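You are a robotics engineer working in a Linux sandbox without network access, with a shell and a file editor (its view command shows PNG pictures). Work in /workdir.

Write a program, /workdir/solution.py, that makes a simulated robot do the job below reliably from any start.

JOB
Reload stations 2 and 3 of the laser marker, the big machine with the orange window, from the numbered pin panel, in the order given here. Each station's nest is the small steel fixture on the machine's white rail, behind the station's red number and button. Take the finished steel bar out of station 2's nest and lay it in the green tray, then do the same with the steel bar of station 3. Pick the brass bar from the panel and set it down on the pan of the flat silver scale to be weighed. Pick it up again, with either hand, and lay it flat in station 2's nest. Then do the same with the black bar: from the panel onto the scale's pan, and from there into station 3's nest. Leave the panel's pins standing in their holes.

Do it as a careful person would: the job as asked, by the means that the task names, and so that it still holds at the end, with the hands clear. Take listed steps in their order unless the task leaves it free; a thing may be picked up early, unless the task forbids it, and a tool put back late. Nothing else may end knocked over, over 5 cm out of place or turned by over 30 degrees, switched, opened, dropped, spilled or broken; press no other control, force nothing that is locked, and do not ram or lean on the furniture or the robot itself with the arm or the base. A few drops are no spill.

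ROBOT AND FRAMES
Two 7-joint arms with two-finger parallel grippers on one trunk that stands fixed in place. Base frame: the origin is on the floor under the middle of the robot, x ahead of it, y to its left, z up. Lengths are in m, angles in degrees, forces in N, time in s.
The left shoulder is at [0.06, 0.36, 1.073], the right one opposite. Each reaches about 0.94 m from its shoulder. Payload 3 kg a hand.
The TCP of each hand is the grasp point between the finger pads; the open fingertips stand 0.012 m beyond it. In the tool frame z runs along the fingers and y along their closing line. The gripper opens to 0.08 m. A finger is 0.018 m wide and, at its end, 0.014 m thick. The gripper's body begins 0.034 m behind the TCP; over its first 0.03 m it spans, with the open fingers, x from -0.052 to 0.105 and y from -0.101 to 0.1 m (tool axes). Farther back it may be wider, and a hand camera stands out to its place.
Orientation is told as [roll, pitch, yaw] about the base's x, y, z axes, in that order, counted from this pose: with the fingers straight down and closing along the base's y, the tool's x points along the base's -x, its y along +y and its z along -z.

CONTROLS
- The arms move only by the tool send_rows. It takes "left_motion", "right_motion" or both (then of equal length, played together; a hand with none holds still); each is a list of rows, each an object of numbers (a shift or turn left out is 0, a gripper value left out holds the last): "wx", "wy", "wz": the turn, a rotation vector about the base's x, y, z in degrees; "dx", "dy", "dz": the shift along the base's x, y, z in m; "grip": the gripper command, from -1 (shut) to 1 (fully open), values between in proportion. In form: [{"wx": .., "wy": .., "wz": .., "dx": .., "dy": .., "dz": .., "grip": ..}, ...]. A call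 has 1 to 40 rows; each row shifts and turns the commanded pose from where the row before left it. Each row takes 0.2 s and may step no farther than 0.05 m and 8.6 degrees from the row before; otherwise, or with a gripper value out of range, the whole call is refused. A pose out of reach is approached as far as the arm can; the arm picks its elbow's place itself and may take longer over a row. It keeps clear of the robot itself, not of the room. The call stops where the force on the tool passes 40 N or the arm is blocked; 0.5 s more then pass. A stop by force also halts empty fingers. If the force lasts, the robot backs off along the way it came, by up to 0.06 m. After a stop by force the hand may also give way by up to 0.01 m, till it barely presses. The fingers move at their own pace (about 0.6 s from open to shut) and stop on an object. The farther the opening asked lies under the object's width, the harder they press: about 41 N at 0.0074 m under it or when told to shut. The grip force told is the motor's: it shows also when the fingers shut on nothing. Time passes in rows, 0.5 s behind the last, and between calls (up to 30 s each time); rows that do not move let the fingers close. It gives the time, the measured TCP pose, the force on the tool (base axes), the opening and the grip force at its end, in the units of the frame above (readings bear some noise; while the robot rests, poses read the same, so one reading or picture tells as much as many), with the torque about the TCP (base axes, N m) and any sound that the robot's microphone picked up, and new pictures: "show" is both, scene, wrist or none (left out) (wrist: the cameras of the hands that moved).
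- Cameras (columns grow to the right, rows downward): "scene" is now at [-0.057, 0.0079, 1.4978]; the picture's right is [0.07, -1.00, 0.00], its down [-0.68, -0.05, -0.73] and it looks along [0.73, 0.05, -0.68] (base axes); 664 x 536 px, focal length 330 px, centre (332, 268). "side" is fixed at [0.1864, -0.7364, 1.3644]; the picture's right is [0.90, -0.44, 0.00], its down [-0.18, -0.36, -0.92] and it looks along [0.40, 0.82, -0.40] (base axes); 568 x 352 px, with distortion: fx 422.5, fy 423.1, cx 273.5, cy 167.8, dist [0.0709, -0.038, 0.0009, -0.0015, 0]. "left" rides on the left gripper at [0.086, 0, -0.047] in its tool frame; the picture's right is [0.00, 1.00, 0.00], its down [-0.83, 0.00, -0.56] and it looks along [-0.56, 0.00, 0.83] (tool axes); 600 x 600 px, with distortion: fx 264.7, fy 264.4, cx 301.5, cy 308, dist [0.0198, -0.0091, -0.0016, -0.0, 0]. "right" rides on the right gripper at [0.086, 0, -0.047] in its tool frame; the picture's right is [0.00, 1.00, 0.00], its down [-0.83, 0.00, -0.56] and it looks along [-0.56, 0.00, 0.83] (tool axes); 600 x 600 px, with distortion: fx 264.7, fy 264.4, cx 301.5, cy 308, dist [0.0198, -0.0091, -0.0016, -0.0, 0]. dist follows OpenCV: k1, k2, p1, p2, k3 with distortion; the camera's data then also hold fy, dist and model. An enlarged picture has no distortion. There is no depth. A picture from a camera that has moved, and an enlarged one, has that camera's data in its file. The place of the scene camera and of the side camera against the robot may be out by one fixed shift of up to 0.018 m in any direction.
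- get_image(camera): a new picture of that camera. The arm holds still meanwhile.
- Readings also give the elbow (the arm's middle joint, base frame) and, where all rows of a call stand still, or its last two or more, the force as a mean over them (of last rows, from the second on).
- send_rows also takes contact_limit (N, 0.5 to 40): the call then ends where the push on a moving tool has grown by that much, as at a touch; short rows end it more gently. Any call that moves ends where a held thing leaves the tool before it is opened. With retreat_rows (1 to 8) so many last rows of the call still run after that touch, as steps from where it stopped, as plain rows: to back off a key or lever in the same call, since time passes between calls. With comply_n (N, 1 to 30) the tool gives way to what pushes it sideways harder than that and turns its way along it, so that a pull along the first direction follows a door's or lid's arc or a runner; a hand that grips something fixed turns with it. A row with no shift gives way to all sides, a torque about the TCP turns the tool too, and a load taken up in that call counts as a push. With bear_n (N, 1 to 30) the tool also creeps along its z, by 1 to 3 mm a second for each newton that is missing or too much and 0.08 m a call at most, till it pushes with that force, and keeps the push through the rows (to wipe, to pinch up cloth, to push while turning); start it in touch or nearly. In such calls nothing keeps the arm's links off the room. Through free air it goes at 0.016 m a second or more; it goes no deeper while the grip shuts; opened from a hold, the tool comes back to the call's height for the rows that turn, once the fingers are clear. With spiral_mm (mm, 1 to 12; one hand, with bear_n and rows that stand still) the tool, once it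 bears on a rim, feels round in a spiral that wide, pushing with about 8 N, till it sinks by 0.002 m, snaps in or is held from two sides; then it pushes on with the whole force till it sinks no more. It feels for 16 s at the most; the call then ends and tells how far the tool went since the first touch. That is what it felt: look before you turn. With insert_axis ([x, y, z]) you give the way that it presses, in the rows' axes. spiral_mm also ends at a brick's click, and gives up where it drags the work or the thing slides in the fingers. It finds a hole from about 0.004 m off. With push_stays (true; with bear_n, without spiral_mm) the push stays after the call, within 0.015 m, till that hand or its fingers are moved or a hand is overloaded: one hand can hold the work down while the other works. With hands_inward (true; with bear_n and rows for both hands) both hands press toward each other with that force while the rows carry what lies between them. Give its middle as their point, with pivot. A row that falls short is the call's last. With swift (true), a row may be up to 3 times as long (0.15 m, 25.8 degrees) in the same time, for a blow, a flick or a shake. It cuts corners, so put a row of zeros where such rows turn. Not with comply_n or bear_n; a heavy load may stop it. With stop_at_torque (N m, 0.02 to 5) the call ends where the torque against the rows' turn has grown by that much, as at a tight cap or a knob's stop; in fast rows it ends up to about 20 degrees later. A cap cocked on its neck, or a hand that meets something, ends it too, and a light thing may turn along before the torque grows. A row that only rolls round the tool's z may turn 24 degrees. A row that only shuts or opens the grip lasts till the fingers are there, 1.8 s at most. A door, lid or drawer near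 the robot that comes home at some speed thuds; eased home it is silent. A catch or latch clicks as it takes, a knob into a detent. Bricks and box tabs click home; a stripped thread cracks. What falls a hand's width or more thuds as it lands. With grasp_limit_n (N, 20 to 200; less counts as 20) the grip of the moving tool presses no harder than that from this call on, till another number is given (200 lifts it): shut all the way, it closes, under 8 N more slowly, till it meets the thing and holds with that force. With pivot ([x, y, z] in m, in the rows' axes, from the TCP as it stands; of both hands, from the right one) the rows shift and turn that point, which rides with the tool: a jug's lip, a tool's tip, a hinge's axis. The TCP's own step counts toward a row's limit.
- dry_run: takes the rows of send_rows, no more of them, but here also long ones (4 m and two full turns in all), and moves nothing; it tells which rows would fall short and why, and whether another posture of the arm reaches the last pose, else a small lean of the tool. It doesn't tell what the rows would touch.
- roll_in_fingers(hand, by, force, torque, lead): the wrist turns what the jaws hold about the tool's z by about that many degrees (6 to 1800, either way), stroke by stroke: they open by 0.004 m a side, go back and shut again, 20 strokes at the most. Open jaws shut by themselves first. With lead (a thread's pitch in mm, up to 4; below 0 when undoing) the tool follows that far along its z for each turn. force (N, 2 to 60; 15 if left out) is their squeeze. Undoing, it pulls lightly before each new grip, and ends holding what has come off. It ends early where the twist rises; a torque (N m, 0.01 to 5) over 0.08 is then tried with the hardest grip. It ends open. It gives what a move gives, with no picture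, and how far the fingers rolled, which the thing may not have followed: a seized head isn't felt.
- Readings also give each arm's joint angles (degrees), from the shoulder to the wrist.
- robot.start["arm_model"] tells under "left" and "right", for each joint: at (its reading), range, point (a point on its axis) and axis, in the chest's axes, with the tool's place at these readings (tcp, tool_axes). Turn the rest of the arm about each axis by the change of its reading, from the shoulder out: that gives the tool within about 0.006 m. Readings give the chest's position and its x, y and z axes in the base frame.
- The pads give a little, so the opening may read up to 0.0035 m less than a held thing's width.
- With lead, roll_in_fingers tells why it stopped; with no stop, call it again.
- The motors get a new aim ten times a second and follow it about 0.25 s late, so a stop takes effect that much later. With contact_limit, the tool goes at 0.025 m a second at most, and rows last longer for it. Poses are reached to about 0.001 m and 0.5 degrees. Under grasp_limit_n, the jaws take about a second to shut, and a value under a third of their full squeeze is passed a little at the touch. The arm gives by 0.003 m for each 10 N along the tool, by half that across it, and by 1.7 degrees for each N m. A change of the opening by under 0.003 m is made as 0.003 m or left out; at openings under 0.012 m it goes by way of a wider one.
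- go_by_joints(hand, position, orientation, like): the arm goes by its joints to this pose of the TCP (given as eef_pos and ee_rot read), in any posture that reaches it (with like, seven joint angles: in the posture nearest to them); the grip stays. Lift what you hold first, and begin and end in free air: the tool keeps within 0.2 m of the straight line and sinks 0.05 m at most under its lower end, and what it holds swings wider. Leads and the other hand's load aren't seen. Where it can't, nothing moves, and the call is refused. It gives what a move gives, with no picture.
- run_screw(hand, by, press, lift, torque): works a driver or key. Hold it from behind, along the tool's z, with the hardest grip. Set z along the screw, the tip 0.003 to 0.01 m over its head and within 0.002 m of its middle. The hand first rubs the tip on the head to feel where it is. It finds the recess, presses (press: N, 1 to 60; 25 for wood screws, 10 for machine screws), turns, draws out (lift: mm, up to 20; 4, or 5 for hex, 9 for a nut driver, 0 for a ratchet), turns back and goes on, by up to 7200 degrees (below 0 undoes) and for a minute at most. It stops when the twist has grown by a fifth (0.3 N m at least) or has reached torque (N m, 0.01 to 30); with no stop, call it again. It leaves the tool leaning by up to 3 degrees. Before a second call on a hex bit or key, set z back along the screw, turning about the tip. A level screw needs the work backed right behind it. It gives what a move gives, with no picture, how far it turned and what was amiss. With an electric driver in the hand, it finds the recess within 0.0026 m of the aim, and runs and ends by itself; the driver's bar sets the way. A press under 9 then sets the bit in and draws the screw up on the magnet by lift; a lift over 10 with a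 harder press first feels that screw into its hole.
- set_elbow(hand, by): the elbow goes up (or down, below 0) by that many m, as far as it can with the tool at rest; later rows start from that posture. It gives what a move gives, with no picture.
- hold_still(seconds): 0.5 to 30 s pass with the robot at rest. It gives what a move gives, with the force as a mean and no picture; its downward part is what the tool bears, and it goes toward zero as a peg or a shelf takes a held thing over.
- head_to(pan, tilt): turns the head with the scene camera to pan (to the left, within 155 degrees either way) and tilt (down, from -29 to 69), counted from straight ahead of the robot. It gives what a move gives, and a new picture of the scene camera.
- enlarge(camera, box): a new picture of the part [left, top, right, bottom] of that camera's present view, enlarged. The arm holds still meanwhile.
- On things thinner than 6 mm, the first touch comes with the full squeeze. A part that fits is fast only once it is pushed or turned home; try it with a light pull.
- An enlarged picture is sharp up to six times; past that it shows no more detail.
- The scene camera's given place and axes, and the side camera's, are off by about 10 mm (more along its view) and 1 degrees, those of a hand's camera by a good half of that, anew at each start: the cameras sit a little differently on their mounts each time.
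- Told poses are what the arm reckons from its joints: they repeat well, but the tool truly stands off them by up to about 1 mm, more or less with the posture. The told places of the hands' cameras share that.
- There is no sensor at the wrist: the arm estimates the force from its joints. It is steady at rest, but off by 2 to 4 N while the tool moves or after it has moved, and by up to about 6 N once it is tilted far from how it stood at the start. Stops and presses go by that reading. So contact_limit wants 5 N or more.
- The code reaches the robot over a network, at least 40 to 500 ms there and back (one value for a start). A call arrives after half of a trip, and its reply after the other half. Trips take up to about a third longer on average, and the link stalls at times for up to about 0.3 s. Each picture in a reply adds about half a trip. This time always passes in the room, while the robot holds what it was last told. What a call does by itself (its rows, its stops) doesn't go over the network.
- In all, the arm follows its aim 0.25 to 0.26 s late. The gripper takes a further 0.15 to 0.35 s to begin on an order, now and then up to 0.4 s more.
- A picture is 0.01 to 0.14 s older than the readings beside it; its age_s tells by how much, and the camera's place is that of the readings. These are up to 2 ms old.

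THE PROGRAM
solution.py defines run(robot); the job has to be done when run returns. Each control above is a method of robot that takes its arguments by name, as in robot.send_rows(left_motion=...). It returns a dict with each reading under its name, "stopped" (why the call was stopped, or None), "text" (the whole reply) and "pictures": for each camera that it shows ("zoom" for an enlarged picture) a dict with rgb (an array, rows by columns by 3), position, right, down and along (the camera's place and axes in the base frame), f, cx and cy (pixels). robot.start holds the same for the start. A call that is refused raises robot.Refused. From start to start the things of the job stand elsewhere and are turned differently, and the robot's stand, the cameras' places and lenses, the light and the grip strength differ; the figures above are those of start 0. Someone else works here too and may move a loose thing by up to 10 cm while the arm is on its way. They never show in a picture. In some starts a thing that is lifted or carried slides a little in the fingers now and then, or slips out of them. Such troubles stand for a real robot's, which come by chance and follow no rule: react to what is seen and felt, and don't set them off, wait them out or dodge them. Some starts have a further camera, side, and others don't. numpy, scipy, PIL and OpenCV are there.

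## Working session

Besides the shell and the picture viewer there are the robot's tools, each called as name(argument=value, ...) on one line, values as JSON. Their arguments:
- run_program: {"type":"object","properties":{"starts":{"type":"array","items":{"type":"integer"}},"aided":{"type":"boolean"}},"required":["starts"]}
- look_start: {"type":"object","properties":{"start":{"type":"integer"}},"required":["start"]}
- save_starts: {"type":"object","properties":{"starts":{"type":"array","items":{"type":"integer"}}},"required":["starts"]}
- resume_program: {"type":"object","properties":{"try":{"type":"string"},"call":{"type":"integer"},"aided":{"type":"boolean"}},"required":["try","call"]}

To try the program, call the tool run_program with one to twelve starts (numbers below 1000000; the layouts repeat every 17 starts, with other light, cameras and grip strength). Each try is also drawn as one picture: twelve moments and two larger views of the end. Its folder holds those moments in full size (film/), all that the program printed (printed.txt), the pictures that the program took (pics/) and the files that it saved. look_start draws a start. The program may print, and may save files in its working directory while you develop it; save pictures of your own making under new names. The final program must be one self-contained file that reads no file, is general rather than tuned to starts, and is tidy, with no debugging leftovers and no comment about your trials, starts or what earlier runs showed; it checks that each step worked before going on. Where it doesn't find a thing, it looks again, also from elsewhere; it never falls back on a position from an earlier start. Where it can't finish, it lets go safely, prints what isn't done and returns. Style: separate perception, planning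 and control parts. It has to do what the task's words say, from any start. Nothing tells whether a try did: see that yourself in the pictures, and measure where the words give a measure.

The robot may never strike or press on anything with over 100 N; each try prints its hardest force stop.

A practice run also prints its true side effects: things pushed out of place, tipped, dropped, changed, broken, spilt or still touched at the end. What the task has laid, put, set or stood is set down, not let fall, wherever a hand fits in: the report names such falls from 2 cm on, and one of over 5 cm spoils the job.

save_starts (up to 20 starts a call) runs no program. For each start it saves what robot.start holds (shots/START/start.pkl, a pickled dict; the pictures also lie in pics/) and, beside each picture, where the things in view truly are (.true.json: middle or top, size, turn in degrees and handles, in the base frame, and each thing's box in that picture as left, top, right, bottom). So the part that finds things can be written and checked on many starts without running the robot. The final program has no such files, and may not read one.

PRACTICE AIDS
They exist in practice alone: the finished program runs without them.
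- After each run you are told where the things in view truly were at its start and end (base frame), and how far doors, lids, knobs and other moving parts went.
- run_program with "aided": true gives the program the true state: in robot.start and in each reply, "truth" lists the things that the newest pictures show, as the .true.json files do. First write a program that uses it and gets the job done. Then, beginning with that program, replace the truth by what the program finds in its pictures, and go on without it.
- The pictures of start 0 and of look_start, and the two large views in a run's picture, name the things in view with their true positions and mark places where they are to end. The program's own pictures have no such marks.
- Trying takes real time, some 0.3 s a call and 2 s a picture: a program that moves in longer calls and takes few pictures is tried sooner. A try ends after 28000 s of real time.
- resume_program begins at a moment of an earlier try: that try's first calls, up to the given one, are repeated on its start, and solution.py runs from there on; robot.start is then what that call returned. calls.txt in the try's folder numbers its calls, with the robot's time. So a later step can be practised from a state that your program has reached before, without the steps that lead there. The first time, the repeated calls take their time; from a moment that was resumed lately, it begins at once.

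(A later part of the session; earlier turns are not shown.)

```bash
cd /workdir && ls && wc -l src/*.py && cat build.sh && cat src/a_head.py src/b_shapes.py
```

```text
build.sh
dev
pics
runs
shots
solution.py
src
start0
summ.py
  151 src/a_head.py
   95 src/b_shapes.py
  218 src/c_view.py
  205 src/d_find.py
   69 src/e_plan.py
  124 src/f_control.py
  277 src/g_job.py
 1139 total
#!/bin/sh
cd /workdir; cat src/[a-y]_*.py > solution.py; [ "$1" = dev ] && cat dev/recorder.py >> solution.py; python3 -c "import ast;ast.parse(open('solution.py').read())"; wc -l solution.py
"""Reload stations 2 and 3 of the laser marker.

The finished steel bars go from the nests into the green tray. The brass bar
and the black bar go from the pin panel over the scale into the nests.

The file has these parts: geometry, the shapes of the things, perception,
planning, control and the job itself. Lengths are in m, angles in degrees, and
a pose is a 4 x 4 matrix in the base frame unless said otherwise.
"""
from dataclasses import dataclass
from functools import cached_property, partial
from itertools import islice

import cv2
import numpy as np
from scipy.spatial import cKDTree
from scipy.spatial.transform import Rotation

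# ----------------------------------------------------------------------------
# Geometry
# ----------------------------------------------------------------------------

MM = 0.001
UP = np.array([0.0, 0.0, 1.0])
FINGERS_DOWN = np.diag([-1.0, 1.0, -1.0])


def make_pose(position=(0, 0, 0), axes=np.eye(3)):
    pose = np.eye(4)
    pose[:3, :3], pose[:3, 3] = axes, position
    return pose


def turn(x=0.0, y=0.0, z=0.0):
    """The rotation by these angles about x, y and z, in that order."""
    return Rotation.from_euler("xyz", [x, y, z], degrees=True).as_matrix()


def place_of(pose):
    return pose[:3, 3]


def heading_of(pose):
    """The direction of the pose's x axis, seen from above."""
    return float(np.degrees(np.arctan2(pose[1, 0], pose[0, 0])))


def inverse(pose):
    return make_pose(-pose[:3, :3].T @ pose[:3, 3], pose[:3, :3].T)


def transform(pose, points):
    return np.asarray(points) @ pose[:3, :3].T + pose[:3, 3]


def shifted(pose, shift):
    return make_pose(place_of(pose) + shift, pose[:3, :3])


def unit(vectors):
    return vectors / (np.linalg.norm(vectors, axis=-1, keepdims=True) + 1e-12)


def distance(a, b):
    return float(np.linalg.norm(np.subtract(a, b)))


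def angle_between(a, b):
    """The angle of the rotation from one pose to another."""
    return float(np.degrees(Rotation.from_matrix(a[:3, :3] @ b[:3, :3].T).magnitude()))


def spaced(limit, step):
    """Values from -limit to limit, with zero among them."""
    count = round(limit / step)
    return np.arange(-count, count + 1) * step


class Outline:
    """Points along the edges of a thing, in its own frame.

    Each point has its edge's direction and the normals of the two faces that
    meet there. An edge shows when one of these faces is turned to the camera.
    """

    def __init__(self, points, tangents, faces=None):
        self.points = np.asarray(points, float)
        self.tangents = unit(np.broadcast_to(tangents, self.points.shape).astype(float))
        faces = np.zeros((2, 3)) if faces is None else faces
        self.faces = np.broadcast_to(faces, (len(self.points), 2, 3))

    def __add__(self, other):
        return Outline(np.vstack([self.points, other.points]),
                       np.vstack([self.tangents, other.tangents]),
                       np.vstack([self.faces, other.faces]))

    def moved(self, pose):
        axes = pose[:3, :3].T
        return Outline(transform(pose, self.points), self.tangents @ axes, self.faces @ axes)

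    def part(self, keep):
        return Outline(self.points[keep], self.tangents[keep], self.faces[keep])

    def facing(self, eye):
        """For each point, how many of its two faces are turned to the eye."""
        return (np.einsum("nfk,nk->nf", self.faces, eye - self.points) >= 0).sum(axis=1)


def joined(outlines):
    first, *others = outlines
    return sum(others, first)


def line(start, end, step, faces=None):
    """A straight edge, given in mm."""
    start, end = np.array(start, float), np.array(end, float)
    count = max(2, round(distance(start, end) / step))
    shares = (np.arange(count)[:, None] + 0.5) / count
    return Outline((start + shares * (end - start)) * MM, end - start, faces)


def arc(centre, radius, step, first=0, last=360):
    """A level circle or a part of it, given in mm."""
    count = max(3, round(np.radians(last - first) * radius / step))
    angles = np.radians(first + (last - first) * (np.arange(count) + 0.5) / count)
    cos, sin, zero = np.cos(angles), np.sin(angles), np.zeros(count)
    return Outline((centre + radius * np.c_[cos, sin, zero]) * MM, np.c_[-sin, cos, zero])


def rectangle(centre, length, width, step, radius=0):
    """A level rectangle, given in mm, with corners of this radius."""
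    parts = []
    for side, (a, b) in enumerate(2 * [(length / 2, width / 2), (width / 2, length / 2)]):
        edge = line((a, radius - b, 0), (a, b - radius, 0), step)
        if radius:
            edge += arc(np.array([a - radius, b - radius, 0]), radius, step, 0, 90)
        parts.append(edge.moved(make_pose(np.multiply(centre, MM), turn(z=90 * side))))
    return joined(parts)


def box(size, step):
    """The twelve edges of a box about the origin, given in mm."""
    axes, parts = np.eye(3), []
    for along in range(3):
        for a in (axes[along - 1], -axes[along - 1]):
            for b in (axes[along - 2], -axes[along - 2]):
                ends = [(a + b + sign * axes[along]) * size / 2 for sign in (-1, 1)]
                parts.append(line(*ends, step[along], np.array([a, b])))
    return joined(parts)


# ----------------------------------------------------------------------------
# The shapes of the things (mm)
# ----------------------------------------------------------------------------

# Edges of the finger on the tool's +y side, with y counted from its pad's face.
FINGER_EDGES = [
    ((8.83, 9.45, 11.26), (9.02, 9.40, -3.84)),
    ((6.65, 1.25, 12.05), (7.65, 13.15, 11.46)),
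    ((8.74, 14.30, 10.44), (8.95, 14.37, -3.86)),
    ((7.38, 8.01, -5.30), (-7.62, 8.00, -5.27)),
    ((-8.64, 0.99, -4.73), (-8.73, 7.49, -4.85)),
    ((-8.95, 8.33, -5.84), (-10.02, 15.49, -18.24)),
    ((9.05, 15.64, -5.26), (10.54, 24.06, -20.12)),
    ((9.09, 8.02, -5.36), (10.37, 16.89, -20.79)),
    ((10.39, 12.99, -22.17), (10.31, 15.99, -22.14)),
]
# Blocks that cover this finger: two levels (half width, y from, y to, z) each.
FINGER_BLOCKS = [
    ((9.5, -0.3, 15, 12.5), (9.5, -0.3, 15, -5.5)),
    ((10, 7, 17, -4), (12, 14, 27, -21)),
    ((12, 9, 27, -21), (14, 9, 40, -34)),
]
PALM = [(x, y, z) for x, z in ((8, -33), (-52, -33), (-52, -70)) for y in (-130, 130)]


def finger_outline(opening):
    half = np.array([0, opening / MM / 2, 0])
    return joined(line((start + half) * mirror, (end + half) * mirror, 0.5)
                  for mirror in ([1, 1, 1], [1, -1, 1]) for start, end in FINGER_EDGES)


def hand_blocks(opening):
    """Corners of blocks that cover what the hand camera sees of its own hand."""
    blocks = [[(x, side * (y + opening / MM / 2), z)
               for half, *ys, z in levels for x in (-half, half) for y in ys]
              for levels in FINGER_BLOCKS for side in (1, -1)]
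    return [np.array(block) * MM for block in blocks + [PALM]]


# A bar's frame lies in its middle, with x along it.
BAR_SIZE = np.array([70.0, 13.0, 6.0])
BAR = box(BAR_SIZE - 0.3, step=(1.2, 0.4, 0.8))  # its edges are slightly rounded
BAR_ON_EDGE = BAR.moved(make_pose(axes=turn(x=90)))

# A nest's frame is that of a bar seated in it, with y toward the station's number.
GUIDE_SCREWS = [np.array([x, y, 1.8]) for x in (-25, 25) for y in (-15, 15)]
NEST_SCREWS = joined(arc(centre, 1.25, 0.25) for centre in GUIDE_SCREWS)
NEST = joined([arc(centre, 1.25, 0.5) + arc(centre - 0.7 * UP, 2.5, 1) for centre in GUIDE_SCREWS]
              + [rectangle((x, y, 0.8), 17, 12.5, 2) for x in (-25, 25) for y in (-13.75, 13.75)]
              + [rectangle((x, 0, 2), 3.4, 12.6, 1) for x in (-38.3, 38.3)])


# The scale's frame lies on the middle of its pan, with y toward the display.
TARE_BUTTON = np.array([-55.5, 104.5, 1.5])
SCALE_TOP = dict(centre=(0, 18.3, 0), length=168, width=218.5)
SCALE = (rectangle(**SCALE_TOP, step=4, radius=18) + rectangle((0, 104.5, 0), 60, 24, 2)
         + arc(TARE_BUTTON, 8.7, 1))

# The tray's frame lies on the middle of its floor, with x across it.
TRAY_FLOOR = dict(centre=(0, 0, 0), length=92, width=182)
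TRAY = box(np.array([99.5, 189.5, 11.0]), step=(3, 3, 20)).moved(make_pose(1.5 * MM * UP))


@dataclass
class Row:
    """A row of red number discs, each beside the place of a bar."""
    diameter: float
    pitch: tuple    # from one bar's place to that of the next number
    offset: tuple   # from a bar's place to its disc


RAIL = Row(27.0, (-250.0, 0, 0), (40.4, 72.5, -37.5))
PANEL = Row(25.6, (0, 71.3, 0), (-59.5, 0, -3.0))

# The digits 1 to 5 as printed on the discs. A cell is 0.09 of the disc's radius.
DIGITS = """
..........  ..........  ..........  ..........  ..........
.....##...  ...####...  ...####...  ....####..  ..######..
...####...  ..######..  ..######..  ...#####..  .#######..
..#####...  .########.  .########.  ...#####..  .######...
..#####...  .###..###.  .###..###.  ..##.###..  .###......
....###...  .###..###.  ......###.  ..##.###..  .######...
....###...  .....####.  ....####..  ..##.###..  .#######..
....###...  .....###..  ....###...  .###.###..  .###.####.
....###...  ....####..  ....####..  .##..###..  ......###.
....###...  ...####...  ......###.  .##..###..  ......###.
....###...  ...###....  .###..###.  .########.  .###..###.
....###...  ..###.....  .###..###.  .########.  .###..###.
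....###...  .#######..  .########.  .########.  .########.
....###...  .########.  ..######..  .....###..  ..######..
....###...  .########.  ...####...  .....###..  ...####...
..........  ..........  ..........  ..........  ..........
"""
```

```bash
cd /workdir && cat src/c_view.py
```

```text
# ----------------------------------------------------------------------------
# Perception: pictures and the fitting of outlines
# ----------------------------------------------------------------------------

def edge_tensor(image, blur):
    """The colour gradient as a complex picture: squared strength, doubled angle."""
    smooth = cv2.GaussianBlur(image.astype(np.float32), (0, 0), blur)
    across = cv2.Sobel(smooth, cv2.CV_32F, 1, 0, scale=0.125)
    down = cv2.Sobel(smooth, cv2.CV_32F, 0, 1, scale=0.125)
    return np.atleast_3d((across + 1j * down) ** 2).mean(axis=2)


def sample(image, pixels):
    pixels = pixels.astype(np.float32)
    return cv2.remap(image, pixels[..., 0], pixels[..., 1], cv2.INTER_LINEAR,
                     borderMode=cv2.BORDER_REPLICATE)


def camera_pose(picture):
    axes = np.stack([picture["right"], picture["down"], picture["along"]], axis=1)
    return make_pose(picture["position"], Rotation.from_matrix(axes).as_matrix())


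class View:
    """A picture without distortion, its camera's pose and what the hand hides."""

    def __init__(self, picture, pose):
        self.rgb = np.asarray(picture["rgb"], np.uint8)
        self.pose = pose
        self.focal = picture["f"]
        self.centre = np.array([picture["cx"], picture["cy"]]) - 0.5
        self.size = np.array(self.rgb.shape[1::-1])
        self.hidden = np.zeros(self.rgb.shape[:2], np.uint8)

    def project(self, points):
        local = (points - place_of(self.pose)) @ self.pose[:3, :3]
        return self.centre + self.focal * local[..., :2] / np.maximum(local[..., 2:], 1e-3)

    def ray(self, pixel):
        return unit(self.pose[:3, :3] @ np.append((pixel - self.centre) / self.focal, 1))

    def at_height(self, pixel, height):
        origin, ray = place_of(self.pose), self.ray(pixel)
        return origin + ray * (height - origin[2]) / min(ray[2], -1e-3)

    def pixel_size(self, point):
        """The length that one pixel spans at this point."""
        return max((point - place_of(self.pose)) @ self.pose[:3, 2], 0.02) / self.focal

    def hide(self, corners):
        hull = cv2.convexHull(np.clip(self.project(corners), -9999, 9999).astype(np.int32))
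        cv2.fillConvexPoly(self.hidden, hull, 1)

    def shows(self, pixels):
        inside = ((pixels > 3) & (pixels < self.size - 4)).all(axis=-1)
        columns, rows = np.moveaxis(np.clip(pixels, 0, self.size - 1).astype(int), -1, 0)
        return inside & (self.hidden[rows, columns] == 0)

    def colours(self, points):
        """The colours at those of the points that show."""
        pixels = self.project(points)
        return sample(self.rgb, pixels[None])[0][self.shows(pixels)].astype(float)

    @cached_property
    def edges(self):
        """Places and normals of the edge points, to a fraction of a pixel."""
        tensor = edge_tensor(self.rgb, 1.0)
        strength = np.sqrt(np.abs(tensor))
        angle = np.angle(tensor) / 2
        normals = np.dstack([np.cos(angle), np.sin(angle)])
        grid = np.dstack(np.meshgrid(np.arange(self.size[0]), np.arange(self.size[1])))
        before, behind = sample(strength, grid - normals), sample(strength, grid + normals)
        noise = np.percentile(strength, 25)
        keep = (strength >= before) & (strength > behind) & (strength > max(1.0, 5 * noise))
        before, peak, behind = before[keep], strength[keep], behind[keep]
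        offset = 0.5 * (behind - before) / (2 * peak - before - behind + 1e-6)
        return grid[keep] + offset[:, None] * normals[keep], normals[keep]

    @cached_property
    def edge_tree(self):
        return cKDTree(self.edge_keys(*self.edges))

    @staticmethod
    def edge_keys(pixels, normals):
        x, y = normals.T
        return np.c_[pixels, 6 * (x * x - y * y), 12 * x * y]

    def faces(self, outline):
        return outline.facing(place_of(self.pose)) > 0

    def trace(self, outline):
        """The outline in the picture: pixels and normals."""
        pixels = self.project(outline.points)
        along = unit(self.project(outline.points + 1e-4 * outline.tangents) - pixels)
        return pixels, np.c_[-along[:, 1], along[:, 0]]

    def match(self, outline):
        """For the outline's points that show: index, normal and the way to the nearest like edge."""
        pixels, normals = self.trace(outline)
        index = np.flatnonzero(self.faces(outline) & self.shows(pixels))
        pixels, normals = pixels[index], normals[index]
        places, edge_normals = self.edges
        if not len(places):
            return index, normals, np.full(len(index), 99.0)
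        nearest = self.edge_tree.query(self.edge_keys(pixels, normals))[1]
        gap = places[nearest] - pixels
        alike = np.abs((edge_normals[nearest] * normals).sum(axis=1)) > 0.92
        across = (gap * normals).sum(axis=1)
        beside = np.abs(gap[:, 0] * normals[:, 1] - gap[:, 1] * normals[:, 0]) < 2 + np.abs(across)
        return index, normals, np.where(alike & beside, across, 99.0)


class MaskView(View):
    """A view of one colour alone, in which a thing shows only by its silhouette."""

    def __init__(self, view, mask):
        vars(self).update({name: vars(view)[name] for name in ("pose", "focal", "centre", "size", "hidden")})
        self.rgb = 255 * mask[..., None].astype(np.uint8)

    def faces(self, outline):
        return outline.facing(place_of(self.pose)) == 1


@dataclass
class Fit:
    """A pose and the share of the outline in sight that lies on edges of the pictures."""
    pose: np.ndarray
    support: float
    seen: int


ANY_WAY = np.ones(6, bool)
LEVEL = np.array([1, 1, 1, 0, 0, 1], bool)
IN_PLANE = np.array([1, 1, 0, 0, 0, 1], bool)
SHIFT_ONLY = np.array([1, 1, 1, 0, 0, 0], bool)
BETWEEN_PADS = np.array([1, 0, 1, 0, 1, 0], bool)


def stepped(pose, step):
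    """The pose after a shift and a turn in its own frame."""
    return pose @ make_pose(step[:3], Rotation.from_rotvec(step[3:]).as_matrix())


def fit_outline(pairs, pose, free=LEVEL, reach=4.0):
    """Moves the pose until the outline of each (view, outline) pair lies on the view's edges."""
    damping = np.diag(np.array([4e5, 4e5, 4e5, 400, 400, 400])[free])
    for tolerance in [*np.geomspace(reach, 0.8, 9), 0.7, 0.7, 0.7]:
        normal_matrix, right_side = damping.copy(), np.zeros(free.sum())
        for view, outline in pairs:
            index, normals, gaps = view.match(outline.moved(pose))
            points = outline.points[index]
            pixels = view.project(transform(pose, points))
            slopes = np.stack([
                ((view.project(transform(stepped(pose, 1e-5 * way), points)) - pixels) * normals).sum(axis=1)
                for way in np.eye(6)[free]], axis=1) / 1e-5
            weights = np.clip(1 - (gaps / (2.5 * tolerance)) ** 2, 0, 1) ** 2
            normal_matrix += slopes.T @ (weights[:, None] * slopes)
            right_side += slopes.T @ (weights * gaps)
        step = np.zeros(6)
        step[free] = np.linalg.solve(normal_matrix, right_side)
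        pose = stepped(pose, step)
    return rate_outline(pairs, pose)


def rate_outline(pairs, pose):
    misses = np.concatenate([view.match(outline.moved(pose))[2]
                             / max(1.2, 0.25 * MM / view.pixel_size(place_of(pose)))
                             for view, outline in pairs])
    return Fit(pose, float(np.exp(-0.5 * misses ** 4).sum() / max(len(misses), 1)), len(misses))


def edge_map(view, plane, pixels, normals, half, cell):
    """Lays edge points of a view on the plane's grid: complex, with doubled angles."""
    def on_plane(pixels):
        camera = inverse(plane) @ view.pose
        rays = np.c_[(pixels - view.centre) / view.focal, np.ones(len(pixels))] @ camera[:3, :3].T
        reach = -camera[2, 3] / rays[:, 2]
        return (camera[:2, 3] + rays[:, :2] * np.where(reach > 0, reach, 1e3)[:, None]) @ [1, 1j]

    places = on_plane(pixels)
    ways = on_plane(pixels + 0.1 * np.c_[-normals[:, 1], normals[:, 0]]) - places
    cells = np.round(np.c_[places.imag, places.real] / cell).astype(int) + half
    inside = ((cells >= 0) & (cells <= 2 * half)).all(axis=1)
    grid = np.zeros((2 * half + 1, 2 * half + 1), np.complex64)
    lengths = np.minimum(10 * np.abs(ways) / cell, 1)
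    np.add.at(grid, tuple(cells[inside].T), (lengths * np.exp(2j * np.angle(ways)))[inside])
    return np.dstack([grid.real, grid.imag]) / np.maximum(np.abs(grid), 1)[..., None]


def search_outline(view, outline, guess, radius, cell, headings=(0,), heights=(0,), count=6):
    """The poses that best suit the view's edges, within a radius in the xy plane of the guess."""
    extent = int(1.3 * np.linalg.norm(outline.points, axis=1).max() / cell) + 2
    spread = int(radius / cell)
    pixels, normals = view.edges
    keep = view.shows(pixels)
    found = []
    for height in heights:
        plane = guess @ make_pose((0, 0, height))
        edges = edge_map(view, plane, pixels[keep], normals[keep], spread + extent, cell)
        edges = cv2.GaussianBlur(edges, (0, 0), 0.9)
        for heading in headings:
            placed = outline.moved(plane @ make_pose(axes=turn(z=heading)))
            placed = placed.part(view.faces(placed))
            shape = edge_map(view, plane, *view.trace(placed), extent, cell)
            shape /= np.linalg.norm(shape, axis=2, keepdims=True) + 1e-6
            scores = cv2.matchTemplate(edges, shape, cv2.TM_CCORR) / np.square(shape).sum()
            rows, columns = np.nonzero(scores == cv2.dilate(scores, np.ones((3, 3))))
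            for best in np.argsort(-scores[rows, columns])[:count]:
                shift = (np.array([columns[best], rows[best], spread]) - spread) * cell
                found.append((scores[rows[best], columns[best]], plane @ make_pose(shift, turn(z=heading))))
    found.sort(key=lambda entry: -entry[0])
    return [pose for _, pose in found[:count]]


def best_fit(pairs, poses, free=LEVEL, reach=4.0):
    return max((fit_outline(pairs, pose, free, reach) for pose in poses), key=lambda fit: fit.support)
```

```bash
cd /workdir && cat src/d_find.py
```

```text
# ----------------------------------------------------------------------------
# Perception: the things
# ----------------------------------------------------------------------------

def find_camera_mount(shots, told_mount):
    """The hand camera's pose in the tool frame, from (picture, opening) shots of the fingers."""
    pairs = [(View(picture, told_mount), finger_outline(opening)) for picture, opening in shots]
    plane = make_pose(axes=told_mount[:3, :3])
    view, fingers = pairs[-1]
    poses = search_outline(view, fingers.moved(inverse(plane)), plane, 20 * MM, 0.8 * MM,
                           heights=spaced(27 * MM, 3 * MM))
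    poses = [fit_outline(pairs[-1:], pose @ inverse(plane), ANY_WAY, 6).pose for pose in poses]
    fit = best_fit(pairs, poses, ANY_WAY)
    return inverse(fit.pose) @ told_mount if fit.support > 0.7 else None


def hand_view(picture, tool, mount, opening):
    view = View(picture, tool @ mount)
    for block in hand_blocks(opening):
        view.hide(transform(tool, block))
    return view


@dataclass
class Disc:
    """A red number disc: its number, the ray to it and the angle that it spans."""
    number: int
    origin: np.ndarray
    ray: np.ndarray
    span: float

    def place(self, row):
        return self.origin + self.ray * row.diameter * MM / self.span


def redness(rgb):
    rgb = cv2.GaussianBlur(rgb.astype(np.float32), (0, 0), 0.7)
    return rgb[..., 0] - rgb[..., 1:].mean(axis=2)


def oval_blobs(mask):
    """Contour, centre and axes of those blobs of a mask that are nearly ellipses."""
    for contour in cv2.findContours(mask.astype(np.uint8), cv2.RETR_EXTERNAL, cv2.CHAIN_APPROX_NONE)[0]:
        if len(contour) >= 16:
            centre, axes, _ = cv2.fitEllipse(contour)
            if min(axes) > 0.35 * max(axes) and 0.8 < cv2.contourArea(contour) / (np.pi / 4 * np.prod(axes)) < 1.1:
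                yield contour[:, 0].astype(float), np.array(centre), axes


def find_red_spots(view):
    """Pixels at which a number disc may lie."""
    red, spots = redness(view.rgb), []
    for level in (90, 60, 35, 22):
        mask = cv2.morphologyEx((red > level).astype(np.uint8), cv2.MORPH_CLOSE, np.ones((3, 3)))
        for _, centre, axes in oval_blobs(mask):
            depth = RAIL.diameter * MM * view.focal / max(axes)
            if 0.15 < depth < 0.7 and view.shows(centre) and all(distance(centre, s) > 6 for s in spots):
                spots.append(centre)
    return spots


def read_digit(paleness_at):
    """The digit on a disc, or None. The function gives the paleness at points of the unit circle."""
    def standard(values):
        return unit(values - values.mean(axis=-1, keepdims=True))

    cells = np.array([[list(digit) for digit in text.split()] for text in DIGITS.strip().split("\n")]) == "#"
    shapes = standard(np.array([cv2.GaussianBlur(cells[:, k].astype(float), (0, 0), 0.5).ravel() for k in range(5)]))
    grid = 0.09 * np.dstack(np.meshgrid(np.arange(10) - 4.5, np.arange(16) - 7.5)).reshape(-1, 2)
    turned = np.array([grid @ turn(z=angle)[:2, :2] for angle in range(0, 360, 4)])
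    likeness = (standard(paleness_at(turned)) @ shapes.T).max(axis=0)
    second, best = np.sort(likeness)[-2:]
    return int(likeness.argmax()) + 1 if best > 0.75 and best > second + 0.06 else None


def read_disc(view, pixel):
    """The number disc at this pixel of an enlarged view, or None."""
    red = redness(view.rgb)
    column, row = np.clip(pixel, 30, view.size - 31).astype(int)
    level = np.percentile(red[row - 30:row + 30, column - 30:column + 30], 80)
    for contour, centre, axes in oval_blobs(red > 0.5 * (level + max(np.median(red), 0))):
        if level < 20 or distance(centre, pixel) > 0.3 * min(axes):
            continue
        origin, ray = place_of(view.pose), view.ray(centre)
        across = unit(np.cross(view.pose[:3, 1], ray))
        plane = np.array([across, np.cross(ray, across)])
        rays = np.array([view.ray(point) for point in contour])
        rim = rays @ plane.T / (rays @ ray)[:, None]
        middle, spans, angle = (np.array(part) for part in cv2.fitEllipse(rim.astype(np.float32) * 1000))
        middle, stretch = middle / 1000, turn(z=angle)[:2, :2] * spans / 2000
        if np.linalg.norm(np.linalg.solve(stretch, (rim - middle).T), axis=0).std() > 0.025:
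            continue
        number = read_digit(lambda points: -sample(
            red, view.project(origin + ray + (points @ stretch.T + middle) @ plane)))
        if number:
            return Disc(number, origin, ray, spans.max() / 1000 + 1 / view.focal)
    return None


def find_row(discs, row):
    """The places of the bars along a row, as {number: pose}, and the numbers that were read."""
    numbers = np.array([disc.number for disc in discs])
    places = np.array([disc.place(row) for disc in discs])
    pitch, members = np.multiply(row.pitch, MM), []
    for a, b in zip(*np.nonzero(numbers[:, None] < numbers)):
        step = (places[b] - places[a]) / (numbers[b] - numbers[a])
        level = abs(places[b, 2] - places[a, 2]) < 0.02
        if level and abs(np.linalg.norm(step) / np.linalg.norm(pitch) - 1) < 0.08:
            misses = np.linalg.norm(places[a] + np.outer(numbers - numbers[a], step) - places, axis=1)
            members = max(members, list(np.flatnonzero(misses < 0.02)), key=len)
    if not members:
        return {}, set()
    step, first = np.polyfit(numbers[members], places[members], 1)
    heading = np.degrees(np.arctan2(step[1], step[0]) - np.arctan2(pitch[1], pitch[0]))
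    middle = numbers[members].mean()
    frame = make_pose(first + middle * step, turn(z=heading)) @ make_pose(np.multiply(row.offset, -MM))
    return ({number: frame @ make_pose((number - middle) * pitch) for number in range(1, 6)},
            set(numbers[members].tolist()))


def find_nest(view, guess, radius):
    """The nest's pose near a guess, from its outline and at last from its four screws, or None."""
    poses = [guess]
    if radius > 2 * MM:
        poses = search_outline(view, NEST, guess, radius, MM, (-3, 0, 3), spaced(radius, 3 * MM))
    rough = best_fit([(view, NEST)], poses, LEVEL, 5)
    fit = fit_outline([(view, NEST_SCREWS)], rough.pose, LEVEL, 3)
    all_four = fit.seen > 0.85 * len(NEST_SCREWS.points)
    return fit.pose if all_four and rough.support > 0.45 and fit.support > 0.7 else None


def grid_points(centre, length, width, count=9):
    """Points all over a level rectangle that is given in mm."""
    shares = np.linspace(-0.5, 0.5, count)
    return np.array([np.add(centre, (a * length, b * width, 0)) for a in shares for b in shares]) * MM


def greenness(rgb):
    rgb = np.asarray(rgb, float)
    return (rgb[..., 1] - np.maximum(rgb[..., 0], rgb[..., 2])) / (rgb[..., 1] + 20)


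def well_seen(fit, outline, share, support):
    return fit.seen > share * len(outline.points) and fit.support > support


def find_tray(view, level, leeway):
    """The green tray's pose, with its floor within the leeway of this level, or None."""
    count, labels, stats, centres = cv2.connectedComponentsWithStats((greenness(view.rgb) > 0.14).astype(np.uint8))
    if count < 2:
        return None
    largest = 1 + stats[1:, cv2.CC_STAT_AREA].argmax()
    green, guess = MaskView(view, labels == largest), make_pose(view.at_height(centres[largest], level))
    poses = search_outline(green, TRAY, guess, 0.06 + leeway, 3 * MM, range(0, 180, 3), spaced(leeway, 0.012))
    fit = best_fit([(green, TRAY)], poses, LEVEL if leeway else IN_PLANE)
    floor = view.colours(transform(fit.pose, grid_points(**TRAY_FLOOR)))
    return fit.pose if well_seen(fit, TRAY, 0.3, 0.6) and np.mean(greenness(floor) > 0.1) > 0.6 else None


def find_scale(view, guess, radius, leeway, swing=180):
    """The scale's pose within a radius, a leeway in height and a swing in heading, or None."""
    poses = search_outline(view, SCALE, guess, radius, 4 * MM, spaced(swing, 4), spaced(leeway, 0.015))
    fit = best_fit([(view, SCALE)], poses, LEVEL if leeway else IN_PLANE)
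    tilted = fit_outline([(view, SCALE)], fit.pose, ANY_WAY)
    button = rate_outline([(view, arc(TARE_BUTTON, 8.7, 1))], tilted.pose)
    is_scale = well_seen(tilted, SCALE, 0.6, 0.65) and button.support > 0.3 and tilted.pose[2, 2] > 0.995
    return fit.pose if is_scale else None


def looks_like(view, pose, metal):
    """Whether the top of a bar at this pose has the colour of that metal."""
    colours = view.colours(transform(pose, grid_points((0, 0, 3), 60, 5, 5)))
    if len(colours) < 8:
        return False
    red, green, blue = np.median(colours, axis=0)
    yellow = (min(red, green) - blue) / (green + 20) > 0.15
    if metal == "brass":
        return yellow or min(red, green) > 245  # glare washes its colour out
    return not yellow and greenness([red, green, blue]) < 0.14 and (metal == "steel" or green < 130)


def find_bar(view, metal, guess, radius, leeway=0.0, swing=90, shape=BAR, others=()):
    """The fit of a bar of this metal near a guess, but not at the other bars' places, or None."""
    def fits_in(pose):
        return (abs(place_of(inverse(guess) @ pose)[2]) < leeway + 2 * MM and looks_like(view, pose, metal)
                and all(distance(place_of(pose), place) > 12 * MM for place in others))

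    cell = max(0.8 * MM, 1.5 * view.pixel_size(place_of(guess)), radius / 100)
    poses = search_outline(view, shape, guess, radius, cell, spaced(swing, 3), spaced(leeway, 2 * cell), 150)
    fits = [fit_outline([(view, shape)], pose, LEVEL if leeway else IN_PLANE)
            for pose in islice(filter(fits_in, poses), 8)]
    return max((fit for fit in fits if well_seen(fit, shape, 0.25, 0.5) and fits_in(fit.pose)),
               key=lambda fit: fit.support, default=None)


def find_held_bar(view, expected):
    """The pose of a bar between the pads, which may have slid from where it is expected, or None."""
    slides = [shifted(expected, -drop * MM * UP) for drop in range(0, 9, 2)]
    fits = [fit_outline([(view, BAR)], pose, LEVEL) for pose in slides]
    fits = [fit for fit in fits if well_seen(fit, BAR, 0.2, 0.5)]
    best = max(fits, key=lambda fit: fit.support - 15 * distance(place_of(fit.pose), place_of(expected)),
               default=None)
    return best and best.pose
```

```bash
cd /workdir && cat src/e_plan.py src/f_control.py
```

```text
# ----------------------------------------------------------------------------
# Planning
# ----------------------------------------------------------------------------

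FINGER_GAP = 0.025      # the opening with which the fingers go down beside a bar
LOOK_HEIGHT = 0.10      # of the TCP over a thing, for a wide look
HOVER_HEIGHT = 0.035    # of the TCP over a thing, for a close look
CARRY_HEIGHT = 0.045    # of the TCP over the highest place on the way
LEANS = (0, 4, 8, 12, 16)

# Where the hands wait, and from where they look over the work area: hand, TCP, heading.
REST = {"left": (0.46, 0.45, 1.14), "right": (0.52, -0.33, 1.12)}
SURVEY = [
    ("left", (0.58, 0.30, 1.18), 0),
    ("right", (0.64, -0.28, 1.18), 0),
    ("right", (0.48, 0.00, 1.18), 0),
    ("left", (0.50, 0.20, 1.18), 45),
    ("right", (0.58, -0.18, 1.20), 45),
    ("right", (0.50, -0.40, 1.18), -20),
    ("left", (0.56, 0.45, 1.18), -20),
    ("left", (0.60, 0.10, 1.20), 0),
    ("right", (0.45, -0.12, 1.16), 20),
]

# From where a hand looks at a thing, in turn: shifts along the hand's heading, to its left and up.
OUTLOOKS = np.array([(0, 0, 0), (0, 0.03, 0.03), (-0.03, 0, 0.06), (-0.04, 0.06, 0.10), (0, -0.02, 0.12)])


def hand_pose(position, heading, lean=0.0):
    """Fingers down and closing across the heading, with their tips leaning toward it."""
    return make_pose(position, turn(y=-lean, z=heading) @ FINGERS_DOWN)


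def nearest_heading(pose, heading):
    """Of a bar's two headings, the one that is nearer to this."""
    return heading + (heading_of(pose) - heading + 90) % 180 - 90


def over(pose, height, heading, lean):
    """The hand at this height over a bar's pose, ready to close on it."""
    return hand_pose(place_of(pose) + height * UP, nearest_heading(pose, heading), lean)


def outlooks(tool):
    axes = turn(z=heading_of(tool) + 180)
    return [shifted(tool, axes @ shift) for shift in OUTLOOKS]


def tip_height(tool):
    """The height of the lowest corner of the fingertips."""
    return transform(tool, np.array([(9, 0, 12), (-9, 0, 12)]) * MM)[:, 2].min()


def lying_on(surface, x=0.0, y=0.0):
    """The pose of a bar that lies at this spot of a surface, along its x axis."""
    return surface @ make_pose((x, y, BAR_SIZE[2] * MM / 2))


def lies_within(bar, surface, length, width):
    """Whether a bar lies flat on a surface, wholly inside this size in mm."""
    corners = transform(inverse(surface) @ bar, grid_points((0, 0, -3), *BAR_SIZE[:2], 2)) / MM
    return bool((np.abs(corners) < (length / 2, width / 2, 4.5)).all())


def is_seated(bar, nest):
    """Whether a bar lies between a nest's guides and stops."""
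    return lies_within(bar, nest, 76, 15.8)


# ----------------------------------------------------------------------------
# Control
# ----------------------------------------------------------------------------

class Trouble(Exception):
    """A step can't be done."""


class Slipped(Trouble):
    """The bar has left the fingers."""


class Blocked(Trouble):
    """The hand has met something or has fallen short of its aim."""


def rows_for(start, end, step=0.035):
    shift = place_of(end) - place_of(start)
    twist = Rotation.from_matrix(end[:3, :3] @ start[:3, :3].T).as_rotvec(degrees=True)
    count = max(1, int(np.ceil(max(np.linalg.norm(shift) / step, np.linalg.norm(twist) / 8))))
    return count * [dict(zip(("dx", "dy", "dz", "wx", "wy", "wz"), (np.r_[shift, twist] / count).tolist()))]


class Arm:
    """One arm with its gripper and its camera."""

    def __init__(self, robot, side):
        self.robot, self.side = robot, side
        self.read(robot.start)
        self.aim = self.tool    # the commanded pose, from which rows are counted
        self.mount = None       # the camera's pose in the tool frame
        self.load = None        # the held bar's pose in the tool frame

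    def read(self, reply):
        self.tool = make_pose(reply[f"{self.side}_eef_pos"], turn(*reply[f"{self.side}_ee_rot"]) @ FINGERS_DOWN)
        self.opening = reply[f"{self.side}_opening"]

    def send(self, rows, **limits):
        """Plays the rows and tells whether they were stopped by a force."""
        stopped = None
        while rows and not stopped:
            reply = self.robot.send_rows(**{f"{self.side}_motion": rows[:40]}, **limits)
            self.read(reply)
            rows, stopped = rows[40:], reply["stopped"]
        if stopped:
            self.aim = self.tool
        if self.load is not None and (self.opening < 0.003 or "left the tool" in (stopped or "")):
            self.load = None
            raise Slipped("the bar slipped out of the fingers")
        return bool(stopped)

    def move(self, pose, step=0.035, exact=False):
        """Goes straight to a pose. An exact move also makes up for the present lag of the arm."""
        for start in (self.tool if exact else self.aim, None):
            rows = rows_for(self.tool if start is None else start, pose, step)
            self.aim = pose
            if self.send(rows):
                raise Blocked("the hand met something")
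            if distance(place_of(self.tool), place_of(pose)) < 0.004 and angle_between(self.tool, pose) < 3:
                return
        self.aim = self.tool
        raise Blocked("the hand can't reach its aim")

    def rise_to(self, height):
        if place_of(self.aim)[2] < height:
            self.move(shifted(self.aim, (height - place_of(self.aim)[2]) * UP), step=0.02)

    def travel(self, pose, height):
        """Goes to a pose by a way that runs level, no lower than this height."""
        self.rise_to(height)
        self.move(shifted(pose, max(height - place_of(pose)[2], 0) * UP))
        if place_of(pose)[2] < height:
            self.move(pose, step=0.02)

    def come_down(self, pose, heights):
        """Goes down over a pose in stages, each of which mends the miss of the one before."""
        for height in heights:
            self.move(shifted(pose, height * UP), step=0.006, exact=True)

    def touch(self, depth):
        """Feels straight down, by this depth at most, and tells whether it met something."""
        start, self.aim = self.aim, shifted(self.aim, -depth * UP)
        return self.send(rows_for(start, self.aim, MM), contact_limit=6)

    def open_to(self, opening):
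        self.load = None
        self.send([{"grip": opening / 0.04 - 1}])

    def can_reach(self, pose):
        reply = self.robot.dry_run(**{f"{self.side}_motion": rows_for(self.aim, pose)})
        return "fall short" not in reply["text"]

    def picture(self, box):
        return self.robot.enlarge(camera=self.side, box=[int(edge) for edge in box])["pictures"]["zoom"]

    def look(self, point=None, span=0.0):
        """The hand camera's whole view, or its part that spans this much around a point."""
        camera = self.robot.start["pictures"][self.side]
        size = np.array(np.shape(camera["rgb"])[1::-1])
        box = [0, 0, *size]
        if point is not None:
            whole = View(camera, self.tool @ self.mount)
            half = np.clip(span / whole.pixel_size(point), size.min() / 6, size.min()) // 2
            centre = np.clip(whole.project(point), half, size - half).astype(int)
            box = [*(centre - half), *(centre + half)]
        return hand_view(self.picture(box), self.tool, self.mount, self.opening)

    def calibrate(self):
        """Finds the camera's true place on the hand from the look of the fingers."""
        for swing in (0, 30, -30):
            self.move(make_pose(place_of(self.aim), turn(z=swing) @ self.aim[:3, :3]))
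            shots = []
            for opening, box in ((0.08, (70, 140, 530, 600)), (FINGER_GAP, (150, 300, 450, 600))):
                self.open_to(opening)
                shots.append((self.picture(box), self.opening))
            self.mount = find_camera_mount(shots, inverse(self.tool) @ camera_pose(shots[-1][0]))
            if self.mount is not None:
                return
        raise Trouble(f"the {self.side} camera doesn't show the fingers")

    def rest(self):
        self.travel(hand_pose(REST[self.side], 0), REST[self.side][2] - 0.04)
```

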